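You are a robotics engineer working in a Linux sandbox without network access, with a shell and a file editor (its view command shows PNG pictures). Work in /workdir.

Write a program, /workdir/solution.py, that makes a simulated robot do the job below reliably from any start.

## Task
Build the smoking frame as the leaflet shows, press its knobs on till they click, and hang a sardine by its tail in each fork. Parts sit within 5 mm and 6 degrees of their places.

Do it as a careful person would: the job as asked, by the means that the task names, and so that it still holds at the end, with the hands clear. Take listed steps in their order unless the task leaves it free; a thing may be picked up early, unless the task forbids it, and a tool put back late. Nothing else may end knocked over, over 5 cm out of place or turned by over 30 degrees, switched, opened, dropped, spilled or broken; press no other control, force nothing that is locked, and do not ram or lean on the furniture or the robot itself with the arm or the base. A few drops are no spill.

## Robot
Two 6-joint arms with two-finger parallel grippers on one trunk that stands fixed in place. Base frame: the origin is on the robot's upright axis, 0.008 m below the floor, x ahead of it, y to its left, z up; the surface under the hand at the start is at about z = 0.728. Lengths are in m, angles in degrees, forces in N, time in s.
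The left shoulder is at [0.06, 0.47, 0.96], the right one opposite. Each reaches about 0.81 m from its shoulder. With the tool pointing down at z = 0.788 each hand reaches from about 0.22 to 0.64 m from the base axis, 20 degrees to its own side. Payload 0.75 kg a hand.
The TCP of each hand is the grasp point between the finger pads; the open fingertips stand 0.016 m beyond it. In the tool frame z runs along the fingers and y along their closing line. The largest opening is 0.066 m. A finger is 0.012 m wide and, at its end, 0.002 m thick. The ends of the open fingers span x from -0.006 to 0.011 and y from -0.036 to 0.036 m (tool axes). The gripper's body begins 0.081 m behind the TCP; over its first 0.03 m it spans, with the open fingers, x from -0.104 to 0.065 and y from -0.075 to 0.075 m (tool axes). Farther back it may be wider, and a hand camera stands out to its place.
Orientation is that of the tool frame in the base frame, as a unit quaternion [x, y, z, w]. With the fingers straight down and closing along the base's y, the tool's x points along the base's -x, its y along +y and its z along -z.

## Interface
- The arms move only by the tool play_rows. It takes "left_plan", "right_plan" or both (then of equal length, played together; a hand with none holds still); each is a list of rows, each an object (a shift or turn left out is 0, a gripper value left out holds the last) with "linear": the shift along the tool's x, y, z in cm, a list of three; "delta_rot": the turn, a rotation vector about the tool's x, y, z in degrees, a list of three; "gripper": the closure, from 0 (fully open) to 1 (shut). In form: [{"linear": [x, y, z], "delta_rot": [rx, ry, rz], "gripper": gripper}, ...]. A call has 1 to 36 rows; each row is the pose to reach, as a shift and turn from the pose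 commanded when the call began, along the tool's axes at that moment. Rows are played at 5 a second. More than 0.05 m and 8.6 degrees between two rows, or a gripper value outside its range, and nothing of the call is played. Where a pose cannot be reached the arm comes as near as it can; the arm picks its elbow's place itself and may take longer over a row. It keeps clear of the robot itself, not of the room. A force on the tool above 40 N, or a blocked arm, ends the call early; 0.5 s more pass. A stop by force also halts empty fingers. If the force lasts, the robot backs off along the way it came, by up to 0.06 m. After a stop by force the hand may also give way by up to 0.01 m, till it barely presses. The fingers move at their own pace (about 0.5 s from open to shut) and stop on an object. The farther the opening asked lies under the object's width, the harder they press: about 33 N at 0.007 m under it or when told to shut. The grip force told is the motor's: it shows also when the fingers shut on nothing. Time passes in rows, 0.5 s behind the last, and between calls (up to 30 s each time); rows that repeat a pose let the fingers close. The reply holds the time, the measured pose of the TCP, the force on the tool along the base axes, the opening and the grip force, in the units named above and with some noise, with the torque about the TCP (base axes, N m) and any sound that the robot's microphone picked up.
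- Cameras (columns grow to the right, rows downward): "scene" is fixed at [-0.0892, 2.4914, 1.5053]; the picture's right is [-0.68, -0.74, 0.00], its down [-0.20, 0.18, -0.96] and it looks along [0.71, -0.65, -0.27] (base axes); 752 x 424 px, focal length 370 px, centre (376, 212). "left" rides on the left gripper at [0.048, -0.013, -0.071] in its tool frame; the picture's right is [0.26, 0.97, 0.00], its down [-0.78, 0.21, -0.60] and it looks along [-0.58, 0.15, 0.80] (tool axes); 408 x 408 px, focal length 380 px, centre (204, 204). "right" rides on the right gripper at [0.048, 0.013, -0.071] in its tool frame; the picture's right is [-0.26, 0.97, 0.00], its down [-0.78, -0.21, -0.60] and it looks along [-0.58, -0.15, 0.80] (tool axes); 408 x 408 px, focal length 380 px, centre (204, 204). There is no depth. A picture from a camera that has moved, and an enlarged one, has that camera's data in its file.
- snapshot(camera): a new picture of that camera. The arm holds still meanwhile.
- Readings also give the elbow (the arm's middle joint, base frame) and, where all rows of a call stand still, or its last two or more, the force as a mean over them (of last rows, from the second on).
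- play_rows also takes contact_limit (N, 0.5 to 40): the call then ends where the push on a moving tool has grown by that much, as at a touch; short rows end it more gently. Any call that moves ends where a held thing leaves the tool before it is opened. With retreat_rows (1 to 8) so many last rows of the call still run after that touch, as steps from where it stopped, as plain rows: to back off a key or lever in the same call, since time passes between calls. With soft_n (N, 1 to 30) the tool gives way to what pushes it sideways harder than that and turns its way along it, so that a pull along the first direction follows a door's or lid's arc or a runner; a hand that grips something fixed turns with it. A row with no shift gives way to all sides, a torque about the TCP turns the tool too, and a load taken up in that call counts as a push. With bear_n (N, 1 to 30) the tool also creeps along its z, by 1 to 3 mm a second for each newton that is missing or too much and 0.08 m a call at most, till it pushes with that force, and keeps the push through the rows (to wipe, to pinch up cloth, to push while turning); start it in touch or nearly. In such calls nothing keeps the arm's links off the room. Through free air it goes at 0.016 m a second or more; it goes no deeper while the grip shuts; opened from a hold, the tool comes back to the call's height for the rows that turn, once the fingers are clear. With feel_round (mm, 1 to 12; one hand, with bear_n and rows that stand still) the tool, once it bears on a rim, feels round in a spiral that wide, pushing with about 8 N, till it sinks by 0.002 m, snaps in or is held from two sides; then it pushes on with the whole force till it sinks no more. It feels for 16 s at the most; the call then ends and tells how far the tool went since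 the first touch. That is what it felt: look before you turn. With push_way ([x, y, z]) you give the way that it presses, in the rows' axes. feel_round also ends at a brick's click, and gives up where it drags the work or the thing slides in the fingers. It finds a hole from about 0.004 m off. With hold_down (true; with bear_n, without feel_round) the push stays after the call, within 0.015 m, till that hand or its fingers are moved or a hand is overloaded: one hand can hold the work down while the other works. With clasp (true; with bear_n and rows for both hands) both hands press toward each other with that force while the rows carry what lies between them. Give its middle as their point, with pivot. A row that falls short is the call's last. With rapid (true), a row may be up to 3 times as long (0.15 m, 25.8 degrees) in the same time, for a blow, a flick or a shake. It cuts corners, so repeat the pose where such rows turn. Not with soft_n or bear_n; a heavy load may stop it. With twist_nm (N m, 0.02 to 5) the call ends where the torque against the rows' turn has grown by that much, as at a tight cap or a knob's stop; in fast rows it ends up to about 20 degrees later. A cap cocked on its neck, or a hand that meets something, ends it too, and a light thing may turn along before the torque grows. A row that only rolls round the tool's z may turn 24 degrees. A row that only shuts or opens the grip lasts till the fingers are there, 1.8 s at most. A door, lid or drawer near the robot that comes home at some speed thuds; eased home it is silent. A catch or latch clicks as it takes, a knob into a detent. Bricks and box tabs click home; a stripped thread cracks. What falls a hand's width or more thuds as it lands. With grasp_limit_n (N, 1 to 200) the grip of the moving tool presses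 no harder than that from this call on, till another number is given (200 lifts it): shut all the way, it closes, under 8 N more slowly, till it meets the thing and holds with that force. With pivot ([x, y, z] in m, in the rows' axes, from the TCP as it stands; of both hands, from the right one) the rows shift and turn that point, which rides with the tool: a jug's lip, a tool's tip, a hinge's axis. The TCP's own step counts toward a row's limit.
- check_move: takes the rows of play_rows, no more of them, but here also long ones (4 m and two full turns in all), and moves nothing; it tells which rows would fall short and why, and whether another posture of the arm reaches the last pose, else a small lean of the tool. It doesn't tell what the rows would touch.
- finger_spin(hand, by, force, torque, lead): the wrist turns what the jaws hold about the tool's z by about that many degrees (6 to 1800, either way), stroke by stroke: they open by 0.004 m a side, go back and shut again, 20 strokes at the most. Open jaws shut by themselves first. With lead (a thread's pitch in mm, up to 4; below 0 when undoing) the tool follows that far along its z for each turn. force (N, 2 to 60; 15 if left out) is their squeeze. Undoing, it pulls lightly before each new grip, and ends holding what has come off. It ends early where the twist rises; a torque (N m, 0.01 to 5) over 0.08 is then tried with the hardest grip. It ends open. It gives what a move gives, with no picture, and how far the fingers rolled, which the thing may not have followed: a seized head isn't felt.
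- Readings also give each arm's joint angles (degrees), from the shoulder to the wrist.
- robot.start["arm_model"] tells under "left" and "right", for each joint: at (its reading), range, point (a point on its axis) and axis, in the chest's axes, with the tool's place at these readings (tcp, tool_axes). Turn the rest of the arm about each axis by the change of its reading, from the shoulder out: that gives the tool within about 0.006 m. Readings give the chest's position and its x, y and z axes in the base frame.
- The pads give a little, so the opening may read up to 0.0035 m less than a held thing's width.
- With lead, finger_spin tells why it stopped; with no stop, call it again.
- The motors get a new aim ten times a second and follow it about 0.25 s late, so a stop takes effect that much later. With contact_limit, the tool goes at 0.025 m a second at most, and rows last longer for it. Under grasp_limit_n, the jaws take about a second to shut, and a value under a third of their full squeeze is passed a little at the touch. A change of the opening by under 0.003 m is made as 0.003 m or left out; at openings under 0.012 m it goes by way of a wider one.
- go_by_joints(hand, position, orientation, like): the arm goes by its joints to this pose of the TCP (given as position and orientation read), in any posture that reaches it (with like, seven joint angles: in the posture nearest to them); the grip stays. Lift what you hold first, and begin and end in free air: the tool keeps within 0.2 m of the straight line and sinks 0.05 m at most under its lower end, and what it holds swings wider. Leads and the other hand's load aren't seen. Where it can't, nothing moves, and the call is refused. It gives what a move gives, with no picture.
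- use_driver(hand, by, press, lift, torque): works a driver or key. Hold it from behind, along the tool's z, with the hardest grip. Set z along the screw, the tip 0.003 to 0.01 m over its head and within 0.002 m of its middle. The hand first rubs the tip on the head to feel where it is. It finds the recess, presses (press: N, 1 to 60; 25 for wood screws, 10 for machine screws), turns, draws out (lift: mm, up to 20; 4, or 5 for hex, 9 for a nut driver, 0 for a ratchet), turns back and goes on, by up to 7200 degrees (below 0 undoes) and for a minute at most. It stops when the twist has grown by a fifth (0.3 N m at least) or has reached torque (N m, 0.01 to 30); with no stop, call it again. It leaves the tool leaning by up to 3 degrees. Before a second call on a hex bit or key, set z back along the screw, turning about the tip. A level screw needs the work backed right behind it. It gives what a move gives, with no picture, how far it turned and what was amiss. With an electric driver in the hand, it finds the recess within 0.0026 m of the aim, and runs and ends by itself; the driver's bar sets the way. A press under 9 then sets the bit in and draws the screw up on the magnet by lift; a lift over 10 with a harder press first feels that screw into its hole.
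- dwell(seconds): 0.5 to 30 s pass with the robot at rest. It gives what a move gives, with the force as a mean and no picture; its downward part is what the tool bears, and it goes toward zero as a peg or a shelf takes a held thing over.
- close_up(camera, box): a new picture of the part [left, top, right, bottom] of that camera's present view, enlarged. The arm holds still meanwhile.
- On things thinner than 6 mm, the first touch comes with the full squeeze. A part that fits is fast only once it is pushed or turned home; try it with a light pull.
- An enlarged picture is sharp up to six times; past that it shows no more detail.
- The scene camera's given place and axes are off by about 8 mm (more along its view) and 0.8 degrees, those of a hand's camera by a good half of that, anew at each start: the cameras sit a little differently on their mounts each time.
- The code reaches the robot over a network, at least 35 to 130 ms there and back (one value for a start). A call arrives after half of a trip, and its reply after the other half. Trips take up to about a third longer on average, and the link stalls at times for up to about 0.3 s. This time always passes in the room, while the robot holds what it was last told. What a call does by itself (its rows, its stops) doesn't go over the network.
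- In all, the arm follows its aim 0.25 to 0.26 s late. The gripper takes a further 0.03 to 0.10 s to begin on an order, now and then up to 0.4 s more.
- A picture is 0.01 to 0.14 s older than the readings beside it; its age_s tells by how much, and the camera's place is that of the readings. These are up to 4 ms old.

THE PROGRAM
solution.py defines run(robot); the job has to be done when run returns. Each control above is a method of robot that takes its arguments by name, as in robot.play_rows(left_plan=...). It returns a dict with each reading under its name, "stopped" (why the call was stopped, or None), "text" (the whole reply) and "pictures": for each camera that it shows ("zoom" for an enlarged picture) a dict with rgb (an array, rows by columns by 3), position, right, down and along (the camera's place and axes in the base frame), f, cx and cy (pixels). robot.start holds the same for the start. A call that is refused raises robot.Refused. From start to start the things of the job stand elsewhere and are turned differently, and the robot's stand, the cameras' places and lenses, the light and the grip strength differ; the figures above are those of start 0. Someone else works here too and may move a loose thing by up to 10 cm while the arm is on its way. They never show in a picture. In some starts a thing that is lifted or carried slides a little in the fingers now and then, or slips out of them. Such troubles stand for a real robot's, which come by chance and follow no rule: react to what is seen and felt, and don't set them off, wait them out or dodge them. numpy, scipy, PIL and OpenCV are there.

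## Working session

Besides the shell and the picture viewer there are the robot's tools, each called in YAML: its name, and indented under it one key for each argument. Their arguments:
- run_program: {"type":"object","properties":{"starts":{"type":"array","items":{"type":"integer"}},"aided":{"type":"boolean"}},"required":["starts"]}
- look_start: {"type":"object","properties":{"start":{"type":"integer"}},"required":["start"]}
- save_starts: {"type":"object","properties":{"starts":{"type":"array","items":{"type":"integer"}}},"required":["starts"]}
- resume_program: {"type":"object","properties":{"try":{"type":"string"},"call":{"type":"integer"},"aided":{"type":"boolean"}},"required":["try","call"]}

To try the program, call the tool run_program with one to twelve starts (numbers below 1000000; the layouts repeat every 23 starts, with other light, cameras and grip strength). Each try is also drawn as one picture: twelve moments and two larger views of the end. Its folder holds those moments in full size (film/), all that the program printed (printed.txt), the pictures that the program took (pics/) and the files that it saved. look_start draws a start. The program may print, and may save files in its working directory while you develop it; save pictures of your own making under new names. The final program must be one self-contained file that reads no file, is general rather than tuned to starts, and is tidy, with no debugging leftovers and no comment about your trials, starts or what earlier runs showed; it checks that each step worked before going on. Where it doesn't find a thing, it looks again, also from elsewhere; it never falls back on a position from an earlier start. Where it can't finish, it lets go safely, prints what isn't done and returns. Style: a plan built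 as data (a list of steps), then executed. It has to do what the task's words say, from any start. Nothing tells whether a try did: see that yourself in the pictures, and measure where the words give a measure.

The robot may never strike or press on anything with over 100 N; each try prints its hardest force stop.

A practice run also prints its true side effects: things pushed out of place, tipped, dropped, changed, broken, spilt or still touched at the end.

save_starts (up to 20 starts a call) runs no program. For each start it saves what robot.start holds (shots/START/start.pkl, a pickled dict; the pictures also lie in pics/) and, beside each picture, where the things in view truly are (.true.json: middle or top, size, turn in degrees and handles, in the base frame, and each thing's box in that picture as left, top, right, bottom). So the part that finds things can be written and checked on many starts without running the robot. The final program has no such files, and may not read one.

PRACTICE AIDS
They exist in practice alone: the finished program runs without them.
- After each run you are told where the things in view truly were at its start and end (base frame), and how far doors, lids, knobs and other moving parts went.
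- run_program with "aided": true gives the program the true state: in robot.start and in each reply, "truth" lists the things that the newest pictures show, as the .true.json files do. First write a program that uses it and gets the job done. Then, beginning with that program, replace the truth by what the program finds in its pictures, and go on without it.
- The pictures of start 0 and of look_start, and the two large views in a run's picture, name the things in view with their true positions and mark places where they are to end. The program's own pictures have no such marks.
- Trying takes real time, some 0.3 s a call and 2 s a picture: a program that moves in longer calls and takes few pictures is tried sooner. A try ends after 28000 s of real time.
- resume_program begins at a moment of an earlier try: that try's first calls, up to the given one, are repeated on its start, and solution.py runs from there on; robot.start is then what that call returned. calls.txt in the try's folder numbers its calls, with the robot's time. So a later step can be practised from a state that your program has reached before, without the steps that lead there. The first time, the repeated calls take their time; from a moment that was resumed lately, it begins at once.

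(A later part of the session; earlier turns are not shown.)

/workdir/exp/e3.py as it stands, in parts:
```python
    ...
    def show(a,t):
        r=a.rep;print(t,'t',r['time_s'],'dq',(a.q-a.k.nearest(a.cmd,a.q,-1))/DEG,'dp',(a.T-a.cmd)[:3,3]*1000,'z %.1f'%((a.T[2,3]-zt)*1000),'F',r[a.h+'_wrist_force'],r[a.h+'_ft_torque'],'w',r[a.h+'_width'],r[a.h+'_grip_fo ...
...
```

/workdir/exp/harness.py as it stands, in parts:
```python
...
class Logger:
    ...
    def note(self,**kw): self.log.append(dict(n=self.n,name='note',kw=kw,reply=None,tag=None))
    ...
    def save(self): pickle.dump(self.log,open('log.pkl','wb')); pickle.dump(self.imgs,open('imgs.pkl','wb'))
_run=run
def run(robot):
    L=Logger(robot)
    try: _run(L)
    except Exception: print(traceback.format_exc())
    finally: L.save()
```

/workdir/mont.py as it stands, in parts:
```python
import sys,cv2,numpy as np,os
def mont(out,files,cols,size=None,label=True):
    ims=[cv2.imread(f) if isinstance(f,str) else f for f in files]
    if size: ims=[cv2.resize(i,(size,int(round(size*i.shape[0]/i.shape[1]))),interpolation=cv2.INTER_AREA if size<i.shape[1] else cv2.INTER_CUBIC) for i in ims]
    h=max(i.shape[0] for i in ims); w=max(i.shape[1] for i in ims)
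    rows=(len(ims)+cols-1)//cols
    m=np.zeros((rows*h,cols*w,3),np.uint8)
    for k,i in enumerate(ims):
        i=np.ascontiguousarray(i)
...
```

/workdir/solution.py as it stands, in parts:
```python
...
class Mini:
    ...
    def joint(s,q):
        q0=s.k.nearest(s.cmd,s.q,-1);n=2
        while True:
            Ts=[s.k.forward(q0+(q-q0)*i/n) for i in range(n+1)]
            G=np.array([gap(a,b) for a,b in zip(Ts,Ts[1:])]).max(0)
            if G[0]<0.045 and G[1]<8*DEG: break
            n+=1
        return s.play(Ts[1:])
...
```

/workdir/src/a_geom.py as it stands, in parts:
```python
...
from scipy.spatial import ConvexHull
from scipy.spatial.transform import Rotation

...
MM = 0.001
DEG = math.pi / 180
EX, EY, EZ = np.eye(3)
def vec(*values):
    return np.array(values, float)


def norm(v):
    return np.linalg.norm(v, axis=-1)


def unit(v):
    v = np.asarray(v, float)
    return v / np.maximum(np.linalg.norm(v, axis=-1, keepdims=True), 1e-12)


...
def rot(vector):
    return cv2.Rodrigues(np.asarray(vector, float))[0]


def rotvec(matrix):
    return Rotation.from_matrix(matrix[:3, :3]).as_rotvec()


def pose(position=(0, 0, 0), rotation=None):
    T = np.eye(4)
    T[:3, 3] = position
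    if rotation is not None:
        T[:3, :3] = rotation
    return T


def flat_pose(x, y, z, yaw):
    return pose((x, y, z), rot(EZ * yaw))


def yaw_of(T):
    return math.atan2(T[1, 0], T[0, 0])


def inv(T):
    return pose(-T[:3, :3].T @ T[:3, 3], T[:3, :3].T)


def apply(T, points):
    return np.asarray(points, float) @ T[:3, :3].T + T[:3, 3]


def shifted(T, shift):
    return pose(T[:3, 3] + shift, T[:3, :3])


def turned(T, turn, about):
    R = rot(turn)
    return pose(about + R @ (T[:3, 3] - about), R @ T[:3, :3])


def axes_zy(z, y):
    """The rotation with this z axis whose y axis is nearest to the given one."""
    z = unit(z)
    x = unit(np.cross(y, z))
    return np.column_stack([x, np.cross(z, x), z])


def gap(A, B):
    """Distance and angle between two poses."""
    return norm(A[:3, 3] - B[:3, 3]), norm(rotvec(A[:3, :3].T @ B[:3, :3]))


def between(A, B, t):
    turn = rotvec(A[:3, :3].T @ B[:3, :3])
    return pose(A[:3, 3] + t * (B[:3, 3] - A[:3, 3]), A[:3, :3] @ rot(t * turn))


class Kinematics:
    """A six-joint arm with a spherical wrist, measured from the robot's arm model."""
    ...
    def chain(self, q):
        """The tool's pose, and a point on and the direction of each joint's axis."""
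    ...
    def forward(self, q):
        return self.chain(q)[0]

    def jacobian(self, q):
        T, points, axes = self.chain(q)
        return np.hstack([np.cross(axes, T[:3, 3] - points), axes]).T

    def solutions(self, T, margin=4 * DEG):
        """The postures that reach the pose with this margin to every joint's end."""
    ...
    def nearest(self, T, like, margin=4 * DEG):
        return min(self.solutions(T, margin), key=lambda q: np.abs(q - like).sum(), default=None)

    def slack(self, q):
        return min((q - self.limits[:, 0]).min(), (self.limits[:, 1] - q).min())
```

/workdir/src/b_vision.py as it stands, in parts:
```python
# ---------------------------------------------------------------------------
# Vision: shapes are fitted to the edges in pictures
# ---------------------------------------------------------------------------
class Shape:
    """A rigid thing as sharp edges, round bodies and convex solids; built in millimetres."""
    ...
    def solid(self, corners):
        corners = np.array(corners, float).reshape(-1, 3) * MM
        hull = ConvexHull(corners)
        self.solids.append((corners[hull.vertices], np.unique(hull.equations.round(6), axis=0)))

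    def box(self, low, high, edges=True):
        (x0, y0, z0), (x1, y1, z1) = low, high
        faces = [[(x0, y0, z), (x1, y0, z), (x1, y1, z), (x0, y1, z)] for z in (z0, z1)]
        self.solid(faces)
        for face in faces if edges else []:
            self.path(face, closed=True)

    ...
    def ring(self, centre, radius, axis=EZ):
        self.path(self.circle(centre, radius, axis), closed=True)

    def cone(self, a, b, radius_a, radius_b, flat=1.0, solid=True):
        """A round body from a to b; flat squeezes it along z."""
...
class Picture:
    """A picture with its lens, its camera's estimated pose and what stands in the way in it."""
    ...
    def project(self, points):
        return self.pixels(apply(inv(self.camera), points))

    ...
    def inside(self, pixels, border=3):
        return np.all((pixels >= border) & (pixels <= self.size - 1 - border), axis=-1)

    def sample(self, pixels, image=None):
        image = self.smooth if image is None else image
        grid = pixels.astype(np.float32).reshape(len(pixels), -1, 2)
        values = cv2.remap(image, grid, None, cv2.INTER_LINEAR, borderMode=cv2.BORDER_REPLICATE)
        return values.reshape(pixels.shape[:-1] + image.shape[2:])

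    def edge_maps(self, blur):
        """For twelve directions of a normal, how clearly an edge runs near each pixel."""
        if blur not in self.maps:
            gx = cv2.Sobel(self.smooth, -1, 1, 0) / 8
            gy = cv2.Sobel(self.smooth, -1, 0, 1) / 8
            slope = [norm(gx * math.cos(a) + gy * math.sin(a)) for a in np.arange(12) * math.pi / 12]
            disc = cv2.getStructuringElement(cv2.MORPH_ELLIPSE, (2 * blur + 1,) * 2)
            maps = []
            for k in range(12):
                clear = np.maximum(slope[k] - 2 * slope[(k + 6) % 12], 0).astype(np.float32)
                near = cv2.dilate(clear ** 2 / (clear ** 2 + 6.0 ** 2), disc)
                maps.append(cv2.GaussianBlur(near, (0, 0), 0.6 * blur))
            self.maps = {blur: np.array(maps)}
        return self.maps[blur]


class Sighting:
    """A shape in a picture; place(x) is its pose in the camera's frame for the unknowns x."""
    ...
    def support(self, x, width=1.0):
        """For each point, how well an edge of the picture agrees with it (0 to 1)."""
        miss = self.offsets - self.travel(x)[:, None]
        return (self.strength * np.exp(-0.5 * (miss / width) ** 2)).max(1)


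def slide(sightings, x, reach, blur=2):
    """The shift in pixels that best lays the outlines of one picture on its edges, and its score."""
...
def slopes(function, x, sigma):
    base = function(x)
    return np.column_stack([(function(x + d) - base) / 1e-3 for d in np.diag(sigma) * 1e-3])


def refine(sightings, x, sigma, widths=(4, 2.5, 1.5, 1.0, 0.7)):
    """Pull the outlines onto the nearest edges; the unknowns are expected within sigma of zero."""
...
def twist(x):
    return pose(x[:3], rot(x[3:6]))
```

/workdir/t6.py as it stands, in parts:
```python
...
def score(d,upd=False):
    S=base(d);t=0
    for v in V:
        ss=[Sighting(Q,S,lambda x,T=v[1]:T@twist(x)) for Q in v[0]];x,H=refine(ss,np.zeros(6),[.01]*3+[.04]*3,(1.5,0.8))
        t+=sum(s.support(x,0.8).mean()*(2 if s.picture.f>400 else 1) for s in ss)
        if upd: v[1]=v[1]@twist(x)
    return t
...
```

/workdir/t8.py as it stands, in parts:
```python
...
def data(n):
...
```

```bash
cd /workdir; cat > src/c_parts.py <<'E'


# ---------------------------------------------------------------------------
# The parts, in millimetres
# ---------------------------------------------------------------------------

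SOCKET_X, SOCKET_Y, SOCKET_TOP, PLATE_TOP = 190.0, 31.0, 37.0, 7.0
SEAT_X, SEAT_Y = 86.0, -11.0


def base_shape():
    """Origin under the plate's middle; x runs along it and the sockets stand on the +y side."""
    s = Shape()
    s.box((-210, -55, 0), (210, 55, PLATE_TOP), edges=False)
    s.path([(x * 209.6, y * 54.6, PLATE_TOP) for x, y in ((-1, -1), (1, -1), (1, 1), (-1, 1))], closed=True)
    for side in (1, -1):
        foot, top = ((side * SOCKET_X, SOCKET_Y, z) for z in (PLATE_TOP, SOCKET_TOP))
        s.cone(foot, top, 11.1, 11.1)
        s.ring(foot, 11.1)
        s.ring(top, 11.1)
        s.ring(top, 7.3)
        corners = [vec(side * SEAT_X + x * 84, SEAT_Y + y * 31, PLATE_TOP)
                   for x, y in ((-1, -1), (1, -1), (1, 1), (-1, 1))]
        inner = [c - 2 * np.sign(c - (side * SEAT_X, SEAT_Y, PLATE_TOP)) for c in corners]
        for loop, rise in itertools.product((corners, inner), (0, 6)):
            s.path(np.array(loop) + EZ * rise, closed=True)
        for k in range(4):
            wall = np.array([corners[k - 1], corners[k], inner[k - 1], inner[k]])
            s.solid([wall, wall + EZ * 6])
    return s


def finger_shape(side):
    """One finger in the tool's frame, with the gripper shut."""
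    s = Shape()
    front, back = vec(6, 0.1, 16), vec(-2.2, -0.6, 13.8)
    corners = np.array([front, back, back + 55 * vec(-0.4, 0.126, -1), front + 55 * vec(0.2, 0.126, -1),
                        front + (0, 1.4, 0), front + (0, 1.4, 0) + 55 * vec(0.2, 0.43, -1),
                        back + 55 * vec(-0.4, 0.43, -1)]) * (1, side, 1)
    s.solid(corners)
    s.path(corners[[5, 4, 0, 1, 2]])
    return s


BASE = base_shape()
FINGERS = {side: finger_shape(side) for side in (1, -1)}
E
cat > src/d_arm.py <<'E'


# ---------------------------------------------------------------------------
# One arm: its readings, its calibration and moves that allow for soft joints
# ---------------------------------------------------------------------------

class Trouble(Exception):
    """A step did not work; it may be tried again."""


class Stopped(Trouble):
    """A move ended early."""


class Arm:
    """Poses and postures here are true ones; only the rows sent are in the motors' terms."""

    OPEN = 0.066
    # Unknowns: the camera's shift and turn on its mount, six joint offsets, and the give
    # under gravity of shoulder, elbow and wrist.
    DOUBT = np.r_[[5 * MM] * 3, [0.5 * DEG] * 3, vec(2, 1.5, 1.5, 4, 3, 4) * DEG, vec(0.05, 0.05, 0.3) * DEG]

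    def __init__(self, robot, side):
        start = robot.start
        model = start["arm_model"][side]
        self.robot, self.side = robot, side
        self.kin = Kinematics(model, vec(*start["chest position"]))
        self.motors = np.array(model["at"])[Kinematics.JOINTS] * DEG
        self.stated_mount = inv(self.kin.forward(self.motors)) @ self.stated_camera(start["pictures"][side])
        self.errors = np.zeros(len(self.DOUBT))
        self.read(start)
        self.aim = self.motors - self.band(self.motors)[0]
        self.command = self.kin.forward(self.aim)
        self.command_known = False
        self.held = None

    @staticmethod
    def stated_camera(data):
        u, _, v = np.linalg.svd(np.column_stack([data["right"], data["down"], data["along"]]))
        return pose(data["position"], u @ v)

    def read(self, reply):
        """Take the readings over; the tool's pose sharpens the rounded joint angles."""
        q = np.array(reply[self.side + "_joint angles"])[Kinematics.JOINTS] * DEG
        T, J = self.kin.forward(q), self.kin.jacobian(q)
        turn = rotvec(Rotation.from_quat(reply[self.side + "_orientation"]).as_matrix() @ T[:3, :3].T)
        miss = np.r_[reply[self.side + "_position"] - T[:3, 3], turn, np.zeros(6)]
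        weight = 1 / np.r_[[0.12 * MM] * 3, [0.07 * DEG] * 3, [0.03 * DEG] * 6]
        self.motors = q + np.linalg.lstsq(np.vstack([J, np.eye(6)]) * weight[:, None], miss * weight, rcond=None)[0]
        self.width = reply[self.side + "_width"]
        self.force = vec(*reply[self.side + "_wrist_force"])
        self.heard = reply["text"]

    def weight(self, q):
        """The torque of the arm's own weight about each joint."""
        T, points, axes = self.kin.chain(q)
        torque = np.zeros(6)
        for mass, centre, joints in ((0.8, (points[1] + points[2]) / 2, 2), (0.75, (points[2] + points[3]) / 2, 3),
                                     (0.8, apply(T, (-0.01, 0, -0.11)), 6)):
            lever = centre - points[:joints]
            torque[:joints] += 9.81 * mass * (lever[:, 0] * axes[:joints, 1] - lever[:, 1] * axes[:joints, 0])
        return torque

    def band(self, q):
        """How far each joint sags from its aim, and how far friction holds it to either side."""
        torque = self.weight(q)
        sag = torque * vec(0, 0.135, 0.23, 0.75, 0.3, 0)
        friction = np.abs(torque) * vec(0, 0.1, 0.13, 0, 0, 0) + vec(0.27, 0, 0, 0.1, 0.1, 0.22)
        return sag * DEG, friction * DEG

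    def misreading(self, motors, errors):
        return errors[6:12] + self.weight(motors) * np.r_[0, errors[12:15], errors[14], 0]

    def mount(self, errors=None):
        errors = self.errors if errors is None else errors
        return pose(self.stated_mount[:3, 3] + errors[:3], rot(errors[3:6]) @ self.stated_mount[:3, :3])

    def camera(self, motors, errors):
        return self.kin.forward(motors + self.misreading(motors, errors)) @ self.mount(errors)

    @property
    def q(self):
        return self.motors + self.misreading(self.motors, self.errors)

    @property
    def tool(self):
        return self.kin.forward(self.q)

    # -- pictures

    def finger_place(self, side, width, errors=None):
        return inv(self.mount(errors)) @ pose((0, side * width / 2, 0))

    def develop(self, data):
        picture = Picture(data, None)
        picture.arm, picture.motors, picture.width = self, self.motors, self.width
        return self.register(picture)

    def register(self, picture):
        """Give a picture its camera's pose and the fingers' places by the present calibration."""
        picture.camera = self.camera(picture.motors, self.errors)
        picture.screens = [(FINGERS[side], self.finger_place(side, picture.width), 1.2 * MM) for side in FINGERS]
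        return picture

    def snapshot(self):
        return self.develop(self.robot.snapshot(camera=self.side)["pictures"][self.side])

    # -- moves

    def send(self, aims, grip=None, **options):
        """Play the motors' aims as rows; returns why they were stopped, if they were."""
        for first in range(0, len(aims), 36):
            part = aims[first:first + 36]
            poses = [self.kin.forward(aim) for aim in part]
            rows = []
            for T in poses:
                step = inv(self.command) @ T
                rows.append({"linear": (step[:3, 3] * 100).tolist(), "delta_rot": (rotvec(step) / DEG).tolist()})
                if grip is not None:
                    rows[-1]["gripper"] = float(np.clip(1 - grip / self.OPEN, 0, 1))
            try:
                reply = self.robot.play_rows(**{self.side + "_plan": rows}, **options)
            except self.robot.Refused as refusal:
                raise Trouble(f"a move was refused: {refusal}") from refusal
            self.read(reply)
            self.track([self.aim] + part, reply["stopped"])
            if reply["stopped"]:
                return reply["stopped"]
        return None

    def track(self, aims, stopped):
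        """Keep count of the commanded pose, from which the next rows are measured."""
        measured = self.kin.forward(self.motors)
        self.aim = aims[-1]
        if stopped and "row's line" in stopped:
            line = [a + t * (b - a) for a, b in zip(aims, aims[1:]) for t in np.linspace(0, 1, 8)]
            self.aim = min(line, key=lambda aim: gap(self.kin.forward(aim), measured)[0])
        elif stopped or gap(self.kin.forward(self.aim), measured)[0] > 0.06:
            self.aim = self.motors
        self.command = self.kin.forward(self.aim)
        self.command_known = self.command_known and self.aim is aims[-1]

    def restate_command(self):
        """In free air, command the present aim absolutely, so that it is known exactly again."""
        if self.command_known:
            return
        try:
            reply = self.robot.go_by_joints(
                hand=self.side, position=self.command[:3, 3].tolist(),
                orientation=Rotation.from_matrix(self.command[:3, :3]).as_quat().tolist(),
                like=np.insert(self.aim / DEG, 2, 0).tolist())
        except self.robot.Refused:
            return
        self.read(reply)
        self.command_known = not reply["stopped"]

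    def follow(self, postures, step=0.035, turn=7 * DEG, grip=None, **options):
        """Go through the postures, easing in and out, with sag and friction allowed for."""
        corners = [self.q] + list(postures)
        dense = np.array(corners[:1] + [q for a, b in zip(corners, corners[1:])
                                        for q in np.linspace(a, b, 2 + int(np.abs(b - a).max() / DEG))[1:]])
        poses = [self.kin.forward(q) for q in dense]
        rows = np.cumsum([0] + [max(vec(*gap(a, b)) / (step, turn)) + 1e-9 for a, b in zip(poses, poses[1:])])
        count = math.ceil(rows[-1]) + 2
        pace = np.minimum(1, np.minimum(np.arange(count) + 1, count - np.arange(count)) / 3)
        marks = np.r_[0, np.cumsum(pace)] / pace.sum() * rows[-1]
        path = np.column_stack([np.interp(marks, rows, dense[:, j]) for j in range(6)])
        sag, friction = self.band(self.motors)
        lead = np.clip((self.aim + sag - self.motors) / np.maximum(friction, 1e-4), -1, 1)
        aims = []
        for before, q in zip(path, path[1:]):
            sag, friction = self.band(q)
            lead = np.clip(lead + np.clip((q - before) / (0.06 * DEG), -1.2, 1.2), -1, 1)
            aims.append(q - self.misreading(q, self.errors) - sag + lead * friction)
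        return self.send(aims + aims[-1:] * 2, grip, **options)

    def straight(self, poses, like=None):
        """The postures along straight lines through the poses, or None where they jump or end."""
        q = self.q if like is None else like
        postures = []
        for A, B in zip([self.kin.forward(q)] + list(poses), poses):
            count = math.ceil(max(vec(*gap(A, B)) / (0.008, 3 * DEG)) + 1e-6)
            for k in range(count):
                following = self.kin.nearest(between(A, B, (k + 1) / count), q, DEG)
                if following is None or np.abs(following - q).max() > 25 * DEG:
                    return None
                q = following
                postures.append(q)
        return postures

    def line(self, *poses, step=0.008, turn=3 * DEG, touch=None, grip=None):
        """Move straight; with touch (N) it returns whether something was met."""
        postures = self.straight(poses)
        if postures is None:
            raise Trouble("a straight move is out of reach")
        stopped = self.follow(postures, step, turn, grip, **({"contact_limit": touch} if touch else {}))
        if stopped and not (touch and "force" in stopped):
            raise Stopped(stopped)
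        return bool(stopped)

    def settle(self, goal, slack=(1, 1, 2), twist_slack=(1, 1, 1), point=(0, 0, 0), frame=np.eye(3), tries=7):
        """Nudge single joints till the tool's point is at its goal within slack (mm, degrees)."""
        scale = 1 / np.r_[vec(*slack) * MM, vec(*twist_slack) * DEG]
        to_frame = np.kron(np.eye(2), frame.T) * scale[:, None]
        scatter = vec(0.05, 0.1, 0.12, 0.13, 0.13, 0.13) * DEG
        for attempt in range(tries + 1):
            tool, J = self.tool, self.kin.jacobian(self.q)
            J[:3] += np.cross(J[3:].T, tool[:3, :3] @ point).T
            J = to_frame @ J
            miss = to_frame @ np.r_[apply(goal, point) - apply(tool, point), rotvec(goal[:3, :3] @ tool[:3, :3].T)]
            if np.abs(miss).max() <= 1 or attempt == tries:
                break
            choices = []
            for used in map(np.array, list(itertools.product((0, 1), repeat=6))[1:]):
                move = np.linalg.solve((J * used).T @ (J * used) + np.eye(6) / (4 * DEG) ** 2, (J * used).T @ miss)
                choices.append((np.sum((J @ move - miss) ** 2) + np.sum((J * scatter * used) ** 2), move))
            move = min(choices, key=lambda choice: choice[0])[1]
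            move = move / max(1, np.abs(move).max() / (2 * DEG))
            sag, friction = self.band(self.motors)
            way = np.sign(move) * (np.abs(move) > 0.02 * DEG)
            lead = np.clip(way * (self.aim + sag - self.motors), friction, 1.5 * friction + 0.5 * DEG)
            rest = np.clip(self.aim + sag - self.motors, -0.4 * friction, 0.4 * friction)
            stopped = self.send([self.motors + move - sag + np.where(way, way * lead, rest)] * 3)
            if stopped:
                raise Stopped(stopped)
        return np.abs(miss).max()

    def open(self, width=OPEN):
        self.send([self.aim] * 4, width)

    def shut(self, force=200):
        self.send([self.aim] * 6, 0.0, grasp_limit_n=force)
E
cat > src/e_room.py <<'E'


# ---------------------------------------------------------------------------
# The room: what the arms have to keep clear of, and ways through it
# ---------------------------------------------------------------------------

def gripper_balls():
    """Balls (x, y, z, radius, share of the opening) that cover the gripper in the tool's frame."""
    balls = []
    for side in (1, -1):
        for xs, y, z, r in (((-1, 4), 2, 13.5, 2.5), ((-3, 5), 3.5, 6, 3.5), ((-6, 6), 6, -4, 5),
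                            ((-9, 7), 10, -18, 7.5), ((-14, 8), 14, -36, 10), ((-20, 10), 14, -62, 15)):
            balls += [(x, side * y, z, r, side * 500) for x in xs]
    balls += [(x, y, -99, 21, 0) for x in (-18, 18) for y in (-57, -28, 0, 28, 57)]
    balls += [(-84, y, z, 22, 0) for y in (-8, 8) for z in (-105, -130)]
    balls += [(-50, 0, -135, 25, 0), (0, 0, -140, 38, 0), (0, 0, -195, 42, 0), (54, -13, -80, 15, 0), (54, 13, -80, 15, 0)]
    return np.array(balls, float) * MM


def block(T, low, high):
    """An obstacle: a box given by two corners (mm) in the frame T."""
    low, high = vec(*low) * MM, vec(*high) * MM
    return inv(T @ pose((low + high) / 2)), np.abs(high - low) / 2


class Room:
    GRIPPER = gripper_balls()
    TRUNK = [block(np.eye(4), (-400, -620, 775), (180, 620, 833)),
             block(np.eye(4), (-300, -90, 833), (-90, 90, 1600))]

    def __init__(self, arms):
        self.arms = arms
        self.table = 0.722
        self.things = []
        self.unknown = [block(pose((0, 0, self.table)), (590, -1500, 0), (1500, 1500, 280)),
                        block(pose((0, 0, self.table)), (0, -1500, 0), (1500, 1500, 80))]
        self.rng = np.random.default_rng(0)

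    def other(self, arm):
        return next(a for a in self.arms if a is not arm)

    def hand_balls(self, tool, width):
        centres = self.GRIPPER[:, :3] + np.outer(self.GRIPPER[:, 4], EY) * width
        return np.column_stack([apply(tool, centres), self.GRIPPER[:, 3]])

    def balls(self, arm, q, width, load=None):
        tool, points, _ = arm.kin.chain(q)
        links = np.vstack([np.linspace(points[1], points[2], 7)[2:], np.linspace(points[2], points[3], 9)[1:]])
        balls = [self.hand_balls(tool, width), np.column_stack([links, np.full(len(links), 0.042)])]
        if load is not None:
            balls.append(np.column_stack([apply(tool, load[:, :3]), load[:, 3]]))
        return np.vstack(balls)

    def gauge(self, arm=None, without=()):
        """A function that tells how much room some balls have; with an arm, the other arm counts."""
        blocks = self.TRUNK + self.unknown + [b for t in self.things if t not in without for b in t.blocks()]
        frames, halves = (np.array(part) for part in zip(*blocks))
        if arm is not None:
            other = self.other(arm)
            rival = self.balls(other, other.q, other.width)

        def room(balls):
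            local = balls[:, :3] @ frames[:, :3, :3].transpose(0, 2, 1) + frames[:, None, :3, 3]
            outside = np.abs(local) - halves[:, None]
            distance = (norm(np.maximum(outside, 0)) + np.minimum(outside.max(2), 0)).min(0)
            distance = np.minimum(distance, balls[:, 2] - self.table)
            if arm is not None:
                distance = np.minimum(distance, (cdist(balls[:, :3], rival[:, :3]) - rival[:, 3]).min(1) - 0.02)
            return (distance - balls[:, 3]).min()
        return room

    def route(self, arm, goal, margin=0.03):
        """Postures that lead the arm, with what it holds, to the goal; None if no way is found."""
        gauge = self.gauge(arm, without=[arm.held])
        load = arm.held.load() if arm.held else None
        start = arm.q

        def room(q):
            return gauge(self.balls(arm, q, arm.width if arm.held else arm.OPEN, load))
        ends = [(q, room(q) - 2 * MM) for q in (start, goal)]

        def free(a, b):
            steps = np.linspace(a, b, 2 + int(np.abs((b - a) * (1, 1, 1, 0.5, 0.5, 0.4)).max() / (1.5 * DEG)))
            for q in self.rng.permutation(steps):
                needed = min([margin] + [has + 0.04 * np.abs(q - end).max() for end, has in ends])
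                if room(q) < needed:
                    return False
            return True

        def raised(q, by):
            for inward in (0, 0.4, 1):
                T = arm.kin.forward(q)
                shift = by * (EZ + inward * unit((arm.kin.shoulder - T[:3, 3]) * (1, 1, 0)))
                higher = arm.kin.nearest(shifted(T, shift), q, DEG)
                if higher is not None and np.abs(higher - q).max() < 70 * DEG:
                    return higher
            return q - vec(0, 2, 0, 0, 0, 0) * by

        def candidates():
            yield [goal]
            for by in (0.04, 0.08, 0.14, 0.22, 0.3):
                yield from ([raised(start, by), goal], [raised(goal, by), goal],
                            [raised(start, by), raised(goal, by), goal])
            for _ in range(150):
                a, b = (raised(q, self.rng.uniform(0, 0.25)) for q in (start, goal))
                ways = [a + t * (b - a) + (self.rng.normal(size=6) * (15, 15, 15, 20, 15, 20) - (0, 20, 0, 0, 0, 0)) * DEG
                        for t in np.sort(self.rng.uniform(0, 1, self.rng.integers(1, 3)))]
                if all(arm.kin.slack(q) > 8 * DEG and q[4] > 15 * DEG for q in ways):
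                    yield from (ways + [goal], [a] + ways + [b, goal])

        return next((way for way in candidates() if all(free(a, b) for a, b in zip([start] + way, way))), None)
E
cat > src/f_survey.py <<'E'


# ---------------------------------------------------------------------------
# Looking: calibration of both arms on the frame's base, and finding the things
# ---------------------------------------------------------------------------

def greenness(rgb):
    """1 on the table's green mat, 0 on grey, white and black things."""
    r, g, b = np.moveaxis(rgb, -1, 0)
    return np.clip(((2 * g - r - b) / (r + g + b + 20) - 0.08) / 0.1, 0, 1)


class Chart:
    """A grid on the table, onto which pictures are projected."""

    def __init__(self, low, high, cell):
        self.low, self.cell = vec(*low), cell
        self.xy = np.stack(np.meshgrid(*(np.arange(a, b, cell) for a, b in zip(low, high)), indexing="ij"), -1)

    def view(self, picture, z):
        """The picture's colours on the plane at height z, and where that plane is seen."""
        seen = apply(inv(picture.camera), np.dstack([self.xy, np.full(self.xy.shape[:2], z)]))
        pixels = picture.pixels(seen)
        valid = picture.inside(pixels) & (seen[..., 2] > 0.03) & (picture.sample(pixels, picture.open_view()) > 0.99)
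        return picture.sample(pixels), valid


class Lookout:
    REST = vec(-15, -35, 95, 0, 95, 0) * DEG

    def __init__(self, robot):
        self.robot = robot
        self.arms = [Arm(robot, "left"), Arm(robot, "right")]
        self.room = Room(self.arms)
        self.rng = np.random.default_rng(1)
        self.album = [arm.develop(robot.start["pictures"][arm.side]) for arm in self.arms]

    def travel(self, arm, goal, grip=None):
        """Take the arm to a posture through free air."""
        way = self.room.route(arm, goal)
        if way is None:
            raise Trouble(f"no free way for the {arm.side} arm")
        stopped = arm.follow(way, *((0.025, 5 * DEG) if arm.held else ()), grip=grip)
        if stopped:
            raise Stopped(stopped)

    def park(self, arm):
        if np.abs(arm.q - self.REST).max() > 10 * DEG:
            self.travel(arm, self.REST)
        arm.restate_command()

    def viewpoints(self, arm, target, distances, steepest=90, flattest=40, count=150):
        """Free postures from which the camera sees the target above the fingers."""
        gauge, found = self.room.gauge(arm), []
        for _ in range(count * 25):
            rise = math.asin(self.rng.uniform(math.sin(flattest * DEG), math.sin(steepest * DEG)))
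            back = rot(EZ * self.rng.uniform(0, 2 * math.pi)) @ vec(math.cos(rise), 0, math.sin(rise))
            R = axes_zy(-back, self.rng.normal(size=3)) @ rot(-EX * 9 * DEG)
            tool = pose(target + back * self.rng.uniform(*distances), R) @ inv(arm.mount())
            for q in arm.kin.solutions(tool, 10 * DEG):
                if q[4] > 25 * DEG and abs(q[3]) < 110 * DEG and gauge(self.room.balls(arm, q, arm.OPEN)) > 0.05:
                    found.append(q)
            if len(found) >= count:
                break
        return found

    def fit_fingers(self, arm):
        """Find how the camera sits on its mount from where the fingers show."""
        pictures = [p for p in self.album if p.arm is arm]

        def sightings(shift):
            return [Sighting(p, FINGERS[side], lambda x, p=p, side=side: arm.finger_place(side, p.width, x + shift))
                    for p in pictures for side in FINGERS]

        for p in pictures:
            p.screens = []
        rim = np.array([(x, side * y, z) for side in (1, -1) for x, y, z in FINGER_INSIDE + FINGER_OUTSIDE]) * MM
        rim[:, 1] += np.repeat((0.5, -0.5), len(rim) // 2) * pictures[0].width
        sign = np.tile([1] * len(FINGER_INSIDE) + [-1] * len(FINGER_OUTSIDE), 2)
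        light = np.log(np.max([p.smooth.max(2) for p in pictures], 0) + 10).clip(0, 4.7)
        shifts = np.array(list(itertools.product(np.arange(-14, 14.1, 1.0), repeat=3))) * MM
        pixels = pictures[0].pixels(apply(inv(arm.stated_mount), rim - shifts[:, None]))
        shift = np.r_[shifts[np.argmin(pictures[0].sample(pixels, light) @ sign)], 0, 0, 0]
        x, _ = refine(sightings(shift), np.zeros(6), arm.DOUBT[:6] * (1, 1, 1, 0.2, 0.2, 0.2), (6, 4, 2.5, 1.5, 1))
        arm.errors[:6] = x + shift
        for p in pictures:
            arm.register(p)

    def fit_base(self, picture, guess, reach):
        """The base as this picture alone shows it, looked for within reach pixels of the guess."""
        start, fits = inv(picture.camera) @ guess, []
        for roll in np.arange(-(reach // 15), reach // 15 + 1) * 2.5 * DEG:
            T = pose(rotation=rot(unit(start[:3, 3]) * roll)) @ start
            shift, _ = slide([Sighting(picture, BASE, lambda x: T)], None, reach)
            T = pose(rotation=rot(np.cross(unit(T[:3, 3]), unit(T[:3, 3] / T[2, 3] + np.r_[shift, 0] / picture.f)))) @ T
            sighting = Sighting(picture, BASE, lambda x, T=T: T @ twist(x))
            x, _ = refine([sighting], np.zeros(6), [0.01] * 3 + [0.04] * 3)
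            sighting.x, sighting.agreed = x, sighting.support(x, 0.7)
            sighting.score = sighting.agreed.sum() / (len(sighting.agreed) + 40)
            sighting.found = picture.camera @ sighting.place(x)
            fits.append(sighting)
        return max(fits, key=lambda fit: fit.score)

    def spot_base(self, picture):
        """The best fit of the base among the plate-sized patches on the mat in one picture."""
        chart = Chart((0.15, -1.0), (1.0, 1.0), 0.005)
        colours, valid = chart.view(picture, self.room.table + PLATE_TOP * MM)
        plain = ((1 - 2 * greenness(colours)) * valid).astype(np.float32)
        grid = np.stack(np.meshgrid(*[np.arange(-52, 53) * 5.0] * 2, indexing="ij"), -1)
        yaws, scores = np.arange(0, 180, 5) * DEG, []
        for yaw in yaws:
            out = (np.abs(grid @ rot(EZ * yaw)[:2, :2]) - (210, 55)).max(2)
            inner, outer = out < -3, (out > 6) & (out < 26)
            kernel = (inner / inner.sum() - outer / outer.sum()).astype(np.float32)
            scores.append(cv2.filter2D(plain, -1, kernel, borderType=cv2.BORDER_CONSTANT))
        best, fits = np.max(scores, 0), []
        for _ in range(3):
            i, j = np.unravel_index(best.argmax(), best.shape)
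            best[max(i - 12, 0):i + 13, max(j - 12, 0):j + 13] = -1
            yaw = yaws[np.argmax([score[i, j] for score in scores])]
            fits += [self.fit_base(picture, flat_pose(*chart.xy[i, j], self.room.table, yaw + flip), 15)
                     for flip in (0, math.pi)]
        return max(fits, key=lambda fit: fit.score)

    def adjust(self, fits, base):
        """Solve for both arms' errors and the base's place; returns it and the remaining doubt."""
        doubt = np.r_[Arm.DOUBT, Arm.DOUBT, 0.05, 0.05, 0.015, 0.2]
        guess = np.r_[np.zeros(30), base[:2, 3], self.room.table, yaw_of(base)]
        tips = vec(4, 33, 15) * MM * np.array([(1, 1, 1), (1, -1, 1)])

        def misses(y):
            x = guess + y * doubt
            errors = dict(zip(self.arms, (x[:15], x[15:30])))
            parts = [y] + [(apply(inv(arm.mount(errors[arm])), tips) - apply(inv(arm.seen_mount), tips)).ravel()
                           / FINGER_DOUBT for arm in self.arms]
            for fit in fits:
                p, use = fit.picture, fit.chosen
                T = inv(p.arm.camera(p.motors, errors[p.arm])) @ flat_pose(*x[30:])
                miss = ((p.pixels(apply(T, fit.points[use])) - fit.lands) * fit.normal[use]).sum(1)
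                fit.miss = np.sqrt(np.mean(miss ** 2))
                parts.append(miss / math.sqrt(len(miss) / 8 * (0.25 ** 2 + 0.25 * fit.miss)))
            return np.concatenate(parts)

        for fit in fits:
            fit.chosen = np.flatnonzero(fit.agreed > 0.4)[::4]
            fit.lands = fit.picture.pixels(apply(fit.place(fit.x), fit.points[fit.chosen]))
        start = (np.r_[self.arms[0].errors, self.arms[1].errors, base[:3, 3], yaw_of(base)] - guess) / doubt
        result = optimize.least_squares(misses, start, method="lm", max_nfev=12 * len(start), ftol=1e-4)
        x = guess + result.x * doubt
        self.arms[0].errors, self.arms[1].errors = x[:15], x[15:30]
        for picture in self.album:
            picture.arm.register(picture)
        return flat_pose(*x[30:]), np.linalg.inv(result.jac.T @ result.jac) * np.outer(doubt, doubt)

    def telling_view(self, arm, candidates, base, covariance):
        """The candidate posture whose picture of the base is least foreseeable, and by how many pixels."""
        first = 15 * self.arms.index(arm)
        index = np.r_[first:first + 15, 30:34]
        spread = np.linalg.cholesky(covariance[np.ix_(index, index)])
        x = np.r_[arm.errors, base[:3, 3], yaw_of(base)]
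        marks = np.array([(u, v, PLATE_TOP) for u in (-170, 0, 170) for v in (-50, 50)]) * MM
        lens, rated = self.album[0], []
        for k, q in enumerate(candidates):
            def pixels(y):
                e = x + spread @ y
                return lens.pixels(apply(inv(arm.camera(q, e[:15])) @ flat_pose(*e[15:]), marks)).ravel()
            J = slopes(pixels, np.zeros(19), np.ones(19))
            blur = math.sqrt(np.mean(np.sum(J ** 2, 1)))
            J *= np.repeat(lens.inside(pixels(np.zeros(19)).reshape(-1, 2)), 2)[:, None]
            gain = np.linalg.slogdet(np.eye(19) + J.T @ J / 0.3 ** 2)[1]
            rated.append((gain - 0.4 * np.abs(q - arm.q).max(), k, blur))
        _, k, blur = max(rated)
        return candidates.pop(k), blur

    def find_base(self):
        """Look over the table from above till a picture shows the base well."""
        fits = []
        for y in (0.12, 0.4, -0.1, 0.25):
            for arm in self.arms:
                side = np.sign(arm.kin.shoulder[1])
                eye = vec(0.27, side * max(y, 0.2), self.room.table + 0.48)
                view = vec(0.56, side * y, self.room.table) - eye
                tool = pose(eye, axes_zy(view, EX) @ rot(-EX * 7 * DEG)) @ inv(arm.mount())
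                self.travel(arm, arm.kin.nearest(tool, self.REST))
                arm.restate_command()
                self.album.append(arm.snapshot())
                self.fit_fingers(arm)
                fits.append(self.spot_base(self.album[-1]))
            best = max(fits, key=lambda fit: fit.score)
            if best.score > 0.55:
                break
        if best.score < 0.4:
            raise Trouble("the frame's base is not to be seen")
        return best

    def calibrate(self):
        """Look at the base from many postures, which shows the arms' errors and the table's height."""
        fits = [self.find_base()]
        for arm in self.arms:
            arm.seen_mount = arm.mount()
        base, covariance = self.adjust(fits, flat_pose(*fits[0].found[:2, 3], self.room.table, yaw_of(fits[0].found)))
        for arm in sorted(self.arms, key=lambda a: a is not fits[0].picture.arm):
            self.park(self.room.other(arm))
            far = max(0.55, norm(base[:3, 3] - arm.kin.shoulder) - 0.25)
            candidates = self.viewpoints(arm, base[:3, 3], (0.3, far), flattest=25, count=90)
            for _ in range(min(VIEWS, len(candidates))):
                q, blur = self.telling_view(arm, candidates, base, covariance)
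                try:
                    self.travel(arm, q)
                except Trouble:
                    continue
                self.album.append(arm.snapshot())
                fit = self.fit_base(self.album[-1], base, int(np.clip(3 * blur, 8, 75)))
                print(arm.side, (q / DEG).round(), round(blur, 1), round(fit.score, 2))
                if fit.score > 0.45:
                    fits.append(fit)
                    base, covariance = self.adjust(fits, base)
            self.fit_fingers(arm)
            arm.seen_mount = arm.mount()
            base, covariance = self.adjust(fits, base)
        fits = [self.fit_base(picture, base, 4) for picture in self.album[2:]]
        fits = [fit for fit in fits if fit.score > 0.45]
        base, _ = self.adjust(fits, base)
        print(np.round([fit.miss for fit in fits], 2), base[:3, 3], yaw_of(base) / DEG)
        self.room.table = base[2, 3]
        return base
E
python3 - <<'E'
s=open('/workdir/src/a_geom.py').read()
s=s.replace("from scipy.spatial.transform","from scipy.spatial.distance import cdist\nfrom scipy.spatial.transform")
open('/workdir/src/a_geom.py','w').write(s)
s=open('/workdir/src/b_vision.py').read()
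s=s.replace('''    def edge_maps(''','''    def open_view(self):
        """1 where neither the fingers nor anything else known stands before the camera."""
        mask = np.ones(self.rgb.shape[:2], np.float32)
        for shape, T, _ in self.screens:
            for corners, _ in shape.solids:
                seen = apply(T, corners)
                if seen[:, 2].max() > 0.01:
                    pixels = self.pixels(np.maximum(seen, (-9, -9, 0.005)))
                    cv2.fillConvexPoly(mask, cv2.convexHull(pixels.round().astype(np.int32)), 0)
        return cv2.erode(mask, np.ones((11, 11)))

    def edge_maps(''')
open('/workdir/src/b_vision.py','w').write(s)
s=open('/workdir/src/c_parts.py').read()
s+='''FINGER_INSIDE = [(4.5, 0.3, 14), (-1.3, -0.3, 12.5), (2, 0, 13.5), (-4.5, 0.6, 4), (-10.5, 2.5, -11), (7.5, 4, 6), (10.5, 10.5, -9)]
FINGER_OUTSIDE = [(5.5, -1, 18), (-3, -1.6, 15), (2, -1.3, 16.5), (-7.5, 0, 4), (-13.5, 1.8, -11), (9.5, 7, 6), (12.5, 13.5, -9)]
FINGER_DOUBT = 10 * MM
VIEWS = 18
'''
open('/workdir/src/c_parts.py','w').write(s)
E
cat > exp/e5.py <<'E'

def run(robot):
    np.set_printoptions(precision=4,suppress=True,linewidth=200)
    t=time.process_time()
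    L=Lookout(robot);base=L.calibrate();zt=L.room.table
    for a in L.arms: print(a.side,(a.errors[:3]*1000).round(1),((a.seen_mount-a.stated_mount)[:3,3]*1000).round(1),(a.errors[3:]/DEG).round(2))
    robot.note(errors={a.side:a.errors for a in L.arms},base=base);print('cpu',time.process_time()-t)
    for a in L.arms: L.park(a)
    for a in L.arms:
        L.travel(a,a.kin.nearest(pose([0.45,a.kin.shoulder[1]*0.7,zt+0.13],rot(EY*math.pi)),a.q))
        for w in(66,54,45,33,24,16,12,0): a.open(w*MM);a.snapshot()
        a.open()
    l,r=L.arms
    T=pose([0.36,-0.1,zt+0.2],rot(EY*math.pi))
    L.travel(r,r.kin.nearest(T,r.q));r.open(0.02)
    L.travel(l,l.kin.nearest(pose([0.36,0.25,zt+0.2],axes_zy(-EY,EZ)@rot(-EX*14*DEG))@inv(l.mount()),l.q))
    for yaw in(0,90):
        r.line(turned(T,EZ*yaw*DEG,T[:3,3]));print(r.settle(turned(T,EZ*yaw*DEG,T[:3,3])));p=l.snapshot();u,v=p.project(r.tool[:3,3])
        robot.close_up(camera='left',box=[int(u-40),int(v-25),int(u+40),int(v+55)]);robot.note(tool=r.tool,camera=p.camera,width=r.width)
E
cat > build.sh <<'E'
#!/bin/bash
cd /workdir; cat src/[a-y]_*.py $1 exp/harness.py > solution.py; python3 -m py_compile solution.py
E
chmod +x build.sh; ./build.sh exp/e5.py
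python3 - <<'E'
s=open('/workdir/exp/harness.py').read()
s=s.replace("""    L=Logger(robot)
    try: _run(L)
    except Exception: print(traceback.format_exc())
    finally: L.save()
""","""    import sys
    L=Logger(robot);out=sys.stdout;sys.stdout=open('out.txt','w',buffering=1);err=None
    np.set_printoptions(precision=4,suppress=True,linewidth=200)
    try: _run(L)
    except Exception: err=traceback.format_exc();print(err)
    finally: sys.stdout.close();sys.stdout=out;L.save()
    if err: print(err[-600:])
""")
open('/workdir/exp/harness.py','w').write(s)
E
./build.sh exp/e5.py
```

```text
(no output)
```

run_program:
  starts: [8]
  aided: true

```text
start 8: the program ran to its end; ended at 284 s after 130 calls; force stops 0; side effects: none; picture: runs/013_start8/film.png
truly, at the start (base frame, m): frame base middle [0.57, -0.057, 0.742], turned -88.0 degrees; frame post middle [0.338, 0.296, 0.741], turned 3.0 degrees; drip trough middle [0.441, 0.068, 0.735], turned -85.0 degrees; frame post middle [0.294, -0.376, 0.741], turned 175.0 degrees; drip trough middle [0.429, -0.213, 0.735], turned -104.0 degrees; fork bar middle [0.324, -0.043, 0.743], turned -92.0 degrees; brined sardine middle [0.488, 0.344, 0.742], turned 86.0 degrees; brined sardine middle [0.544, 0.284, 0.742], turned 82.0 degrees; brined sardine middle [0.63, 0.301, 0.742], turned 78.0 degrees; brined sardine middle [0.488, -0.429, 0.742], turned -93.0 degrees; brined sardine middle [0.554, -0.436, 0.742], turned -98.0 degrees; brined sardine middle [0.62, -0.443, 0.742], turned -95.0 degrees; lock knob middle [0.401, 0.248, 0.739], turned -108.0 degrees; lock knob middle [0.415, -0.393, 0.739], turned -121.0 degrees; bar rest middle [0.345, -0.043, 0.73], turned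 -92.0 degrees; post cradle middle [0.337, 0.284, 0.732], turned -87.0 degrees
truly, at the end (base frame, m): frame base middle [0.57, -0.057, 0.742], turned -88.0 degrees; frame post middle [0.338, 0.296, 0.741], turned 3.0 degrees; drip trough middle [0.441, 0.068, 0.735], turned -85.0 degrees; frame post middle [0.294, -0.376, 0.741], turned 175.0 degrees; drip trough middle [0.429, -0.213, 0.735], turned -104.0 degrees; fork bar middle [0.324, -0.043, 0.743], turned -92.0 degrees; brined sardine middle [0.488, 0.344, 0.742], turned 86.0 degrees; brined sardine middle [0.544, 0.284, 0.742], turned 82.0 degrees; brined sardine middle [0.63, 0.301, 0.742], turned 78.0 degrees; brined sardine middle [0.488, -0.429, 0.742], turned -93.0 degrees; brined sardine middle [0.554, -0.436, 0.742], turned -98.0 degrees; brined sardine middle [0.62, -0.443, 0.742], turned -95.0 degrees; lock knob middle [0.401, 0.248, 0.739], turned -108.0 degrees; lock knob middle [0.415, -0.393, 0.739], turned -121.0 degrees; bar rest middle [0.345, -0.043, 0.73], turned -92.0 degrees; post cradle middle [0.337, 0.284, 0.732], turned -87.0 degrees
```

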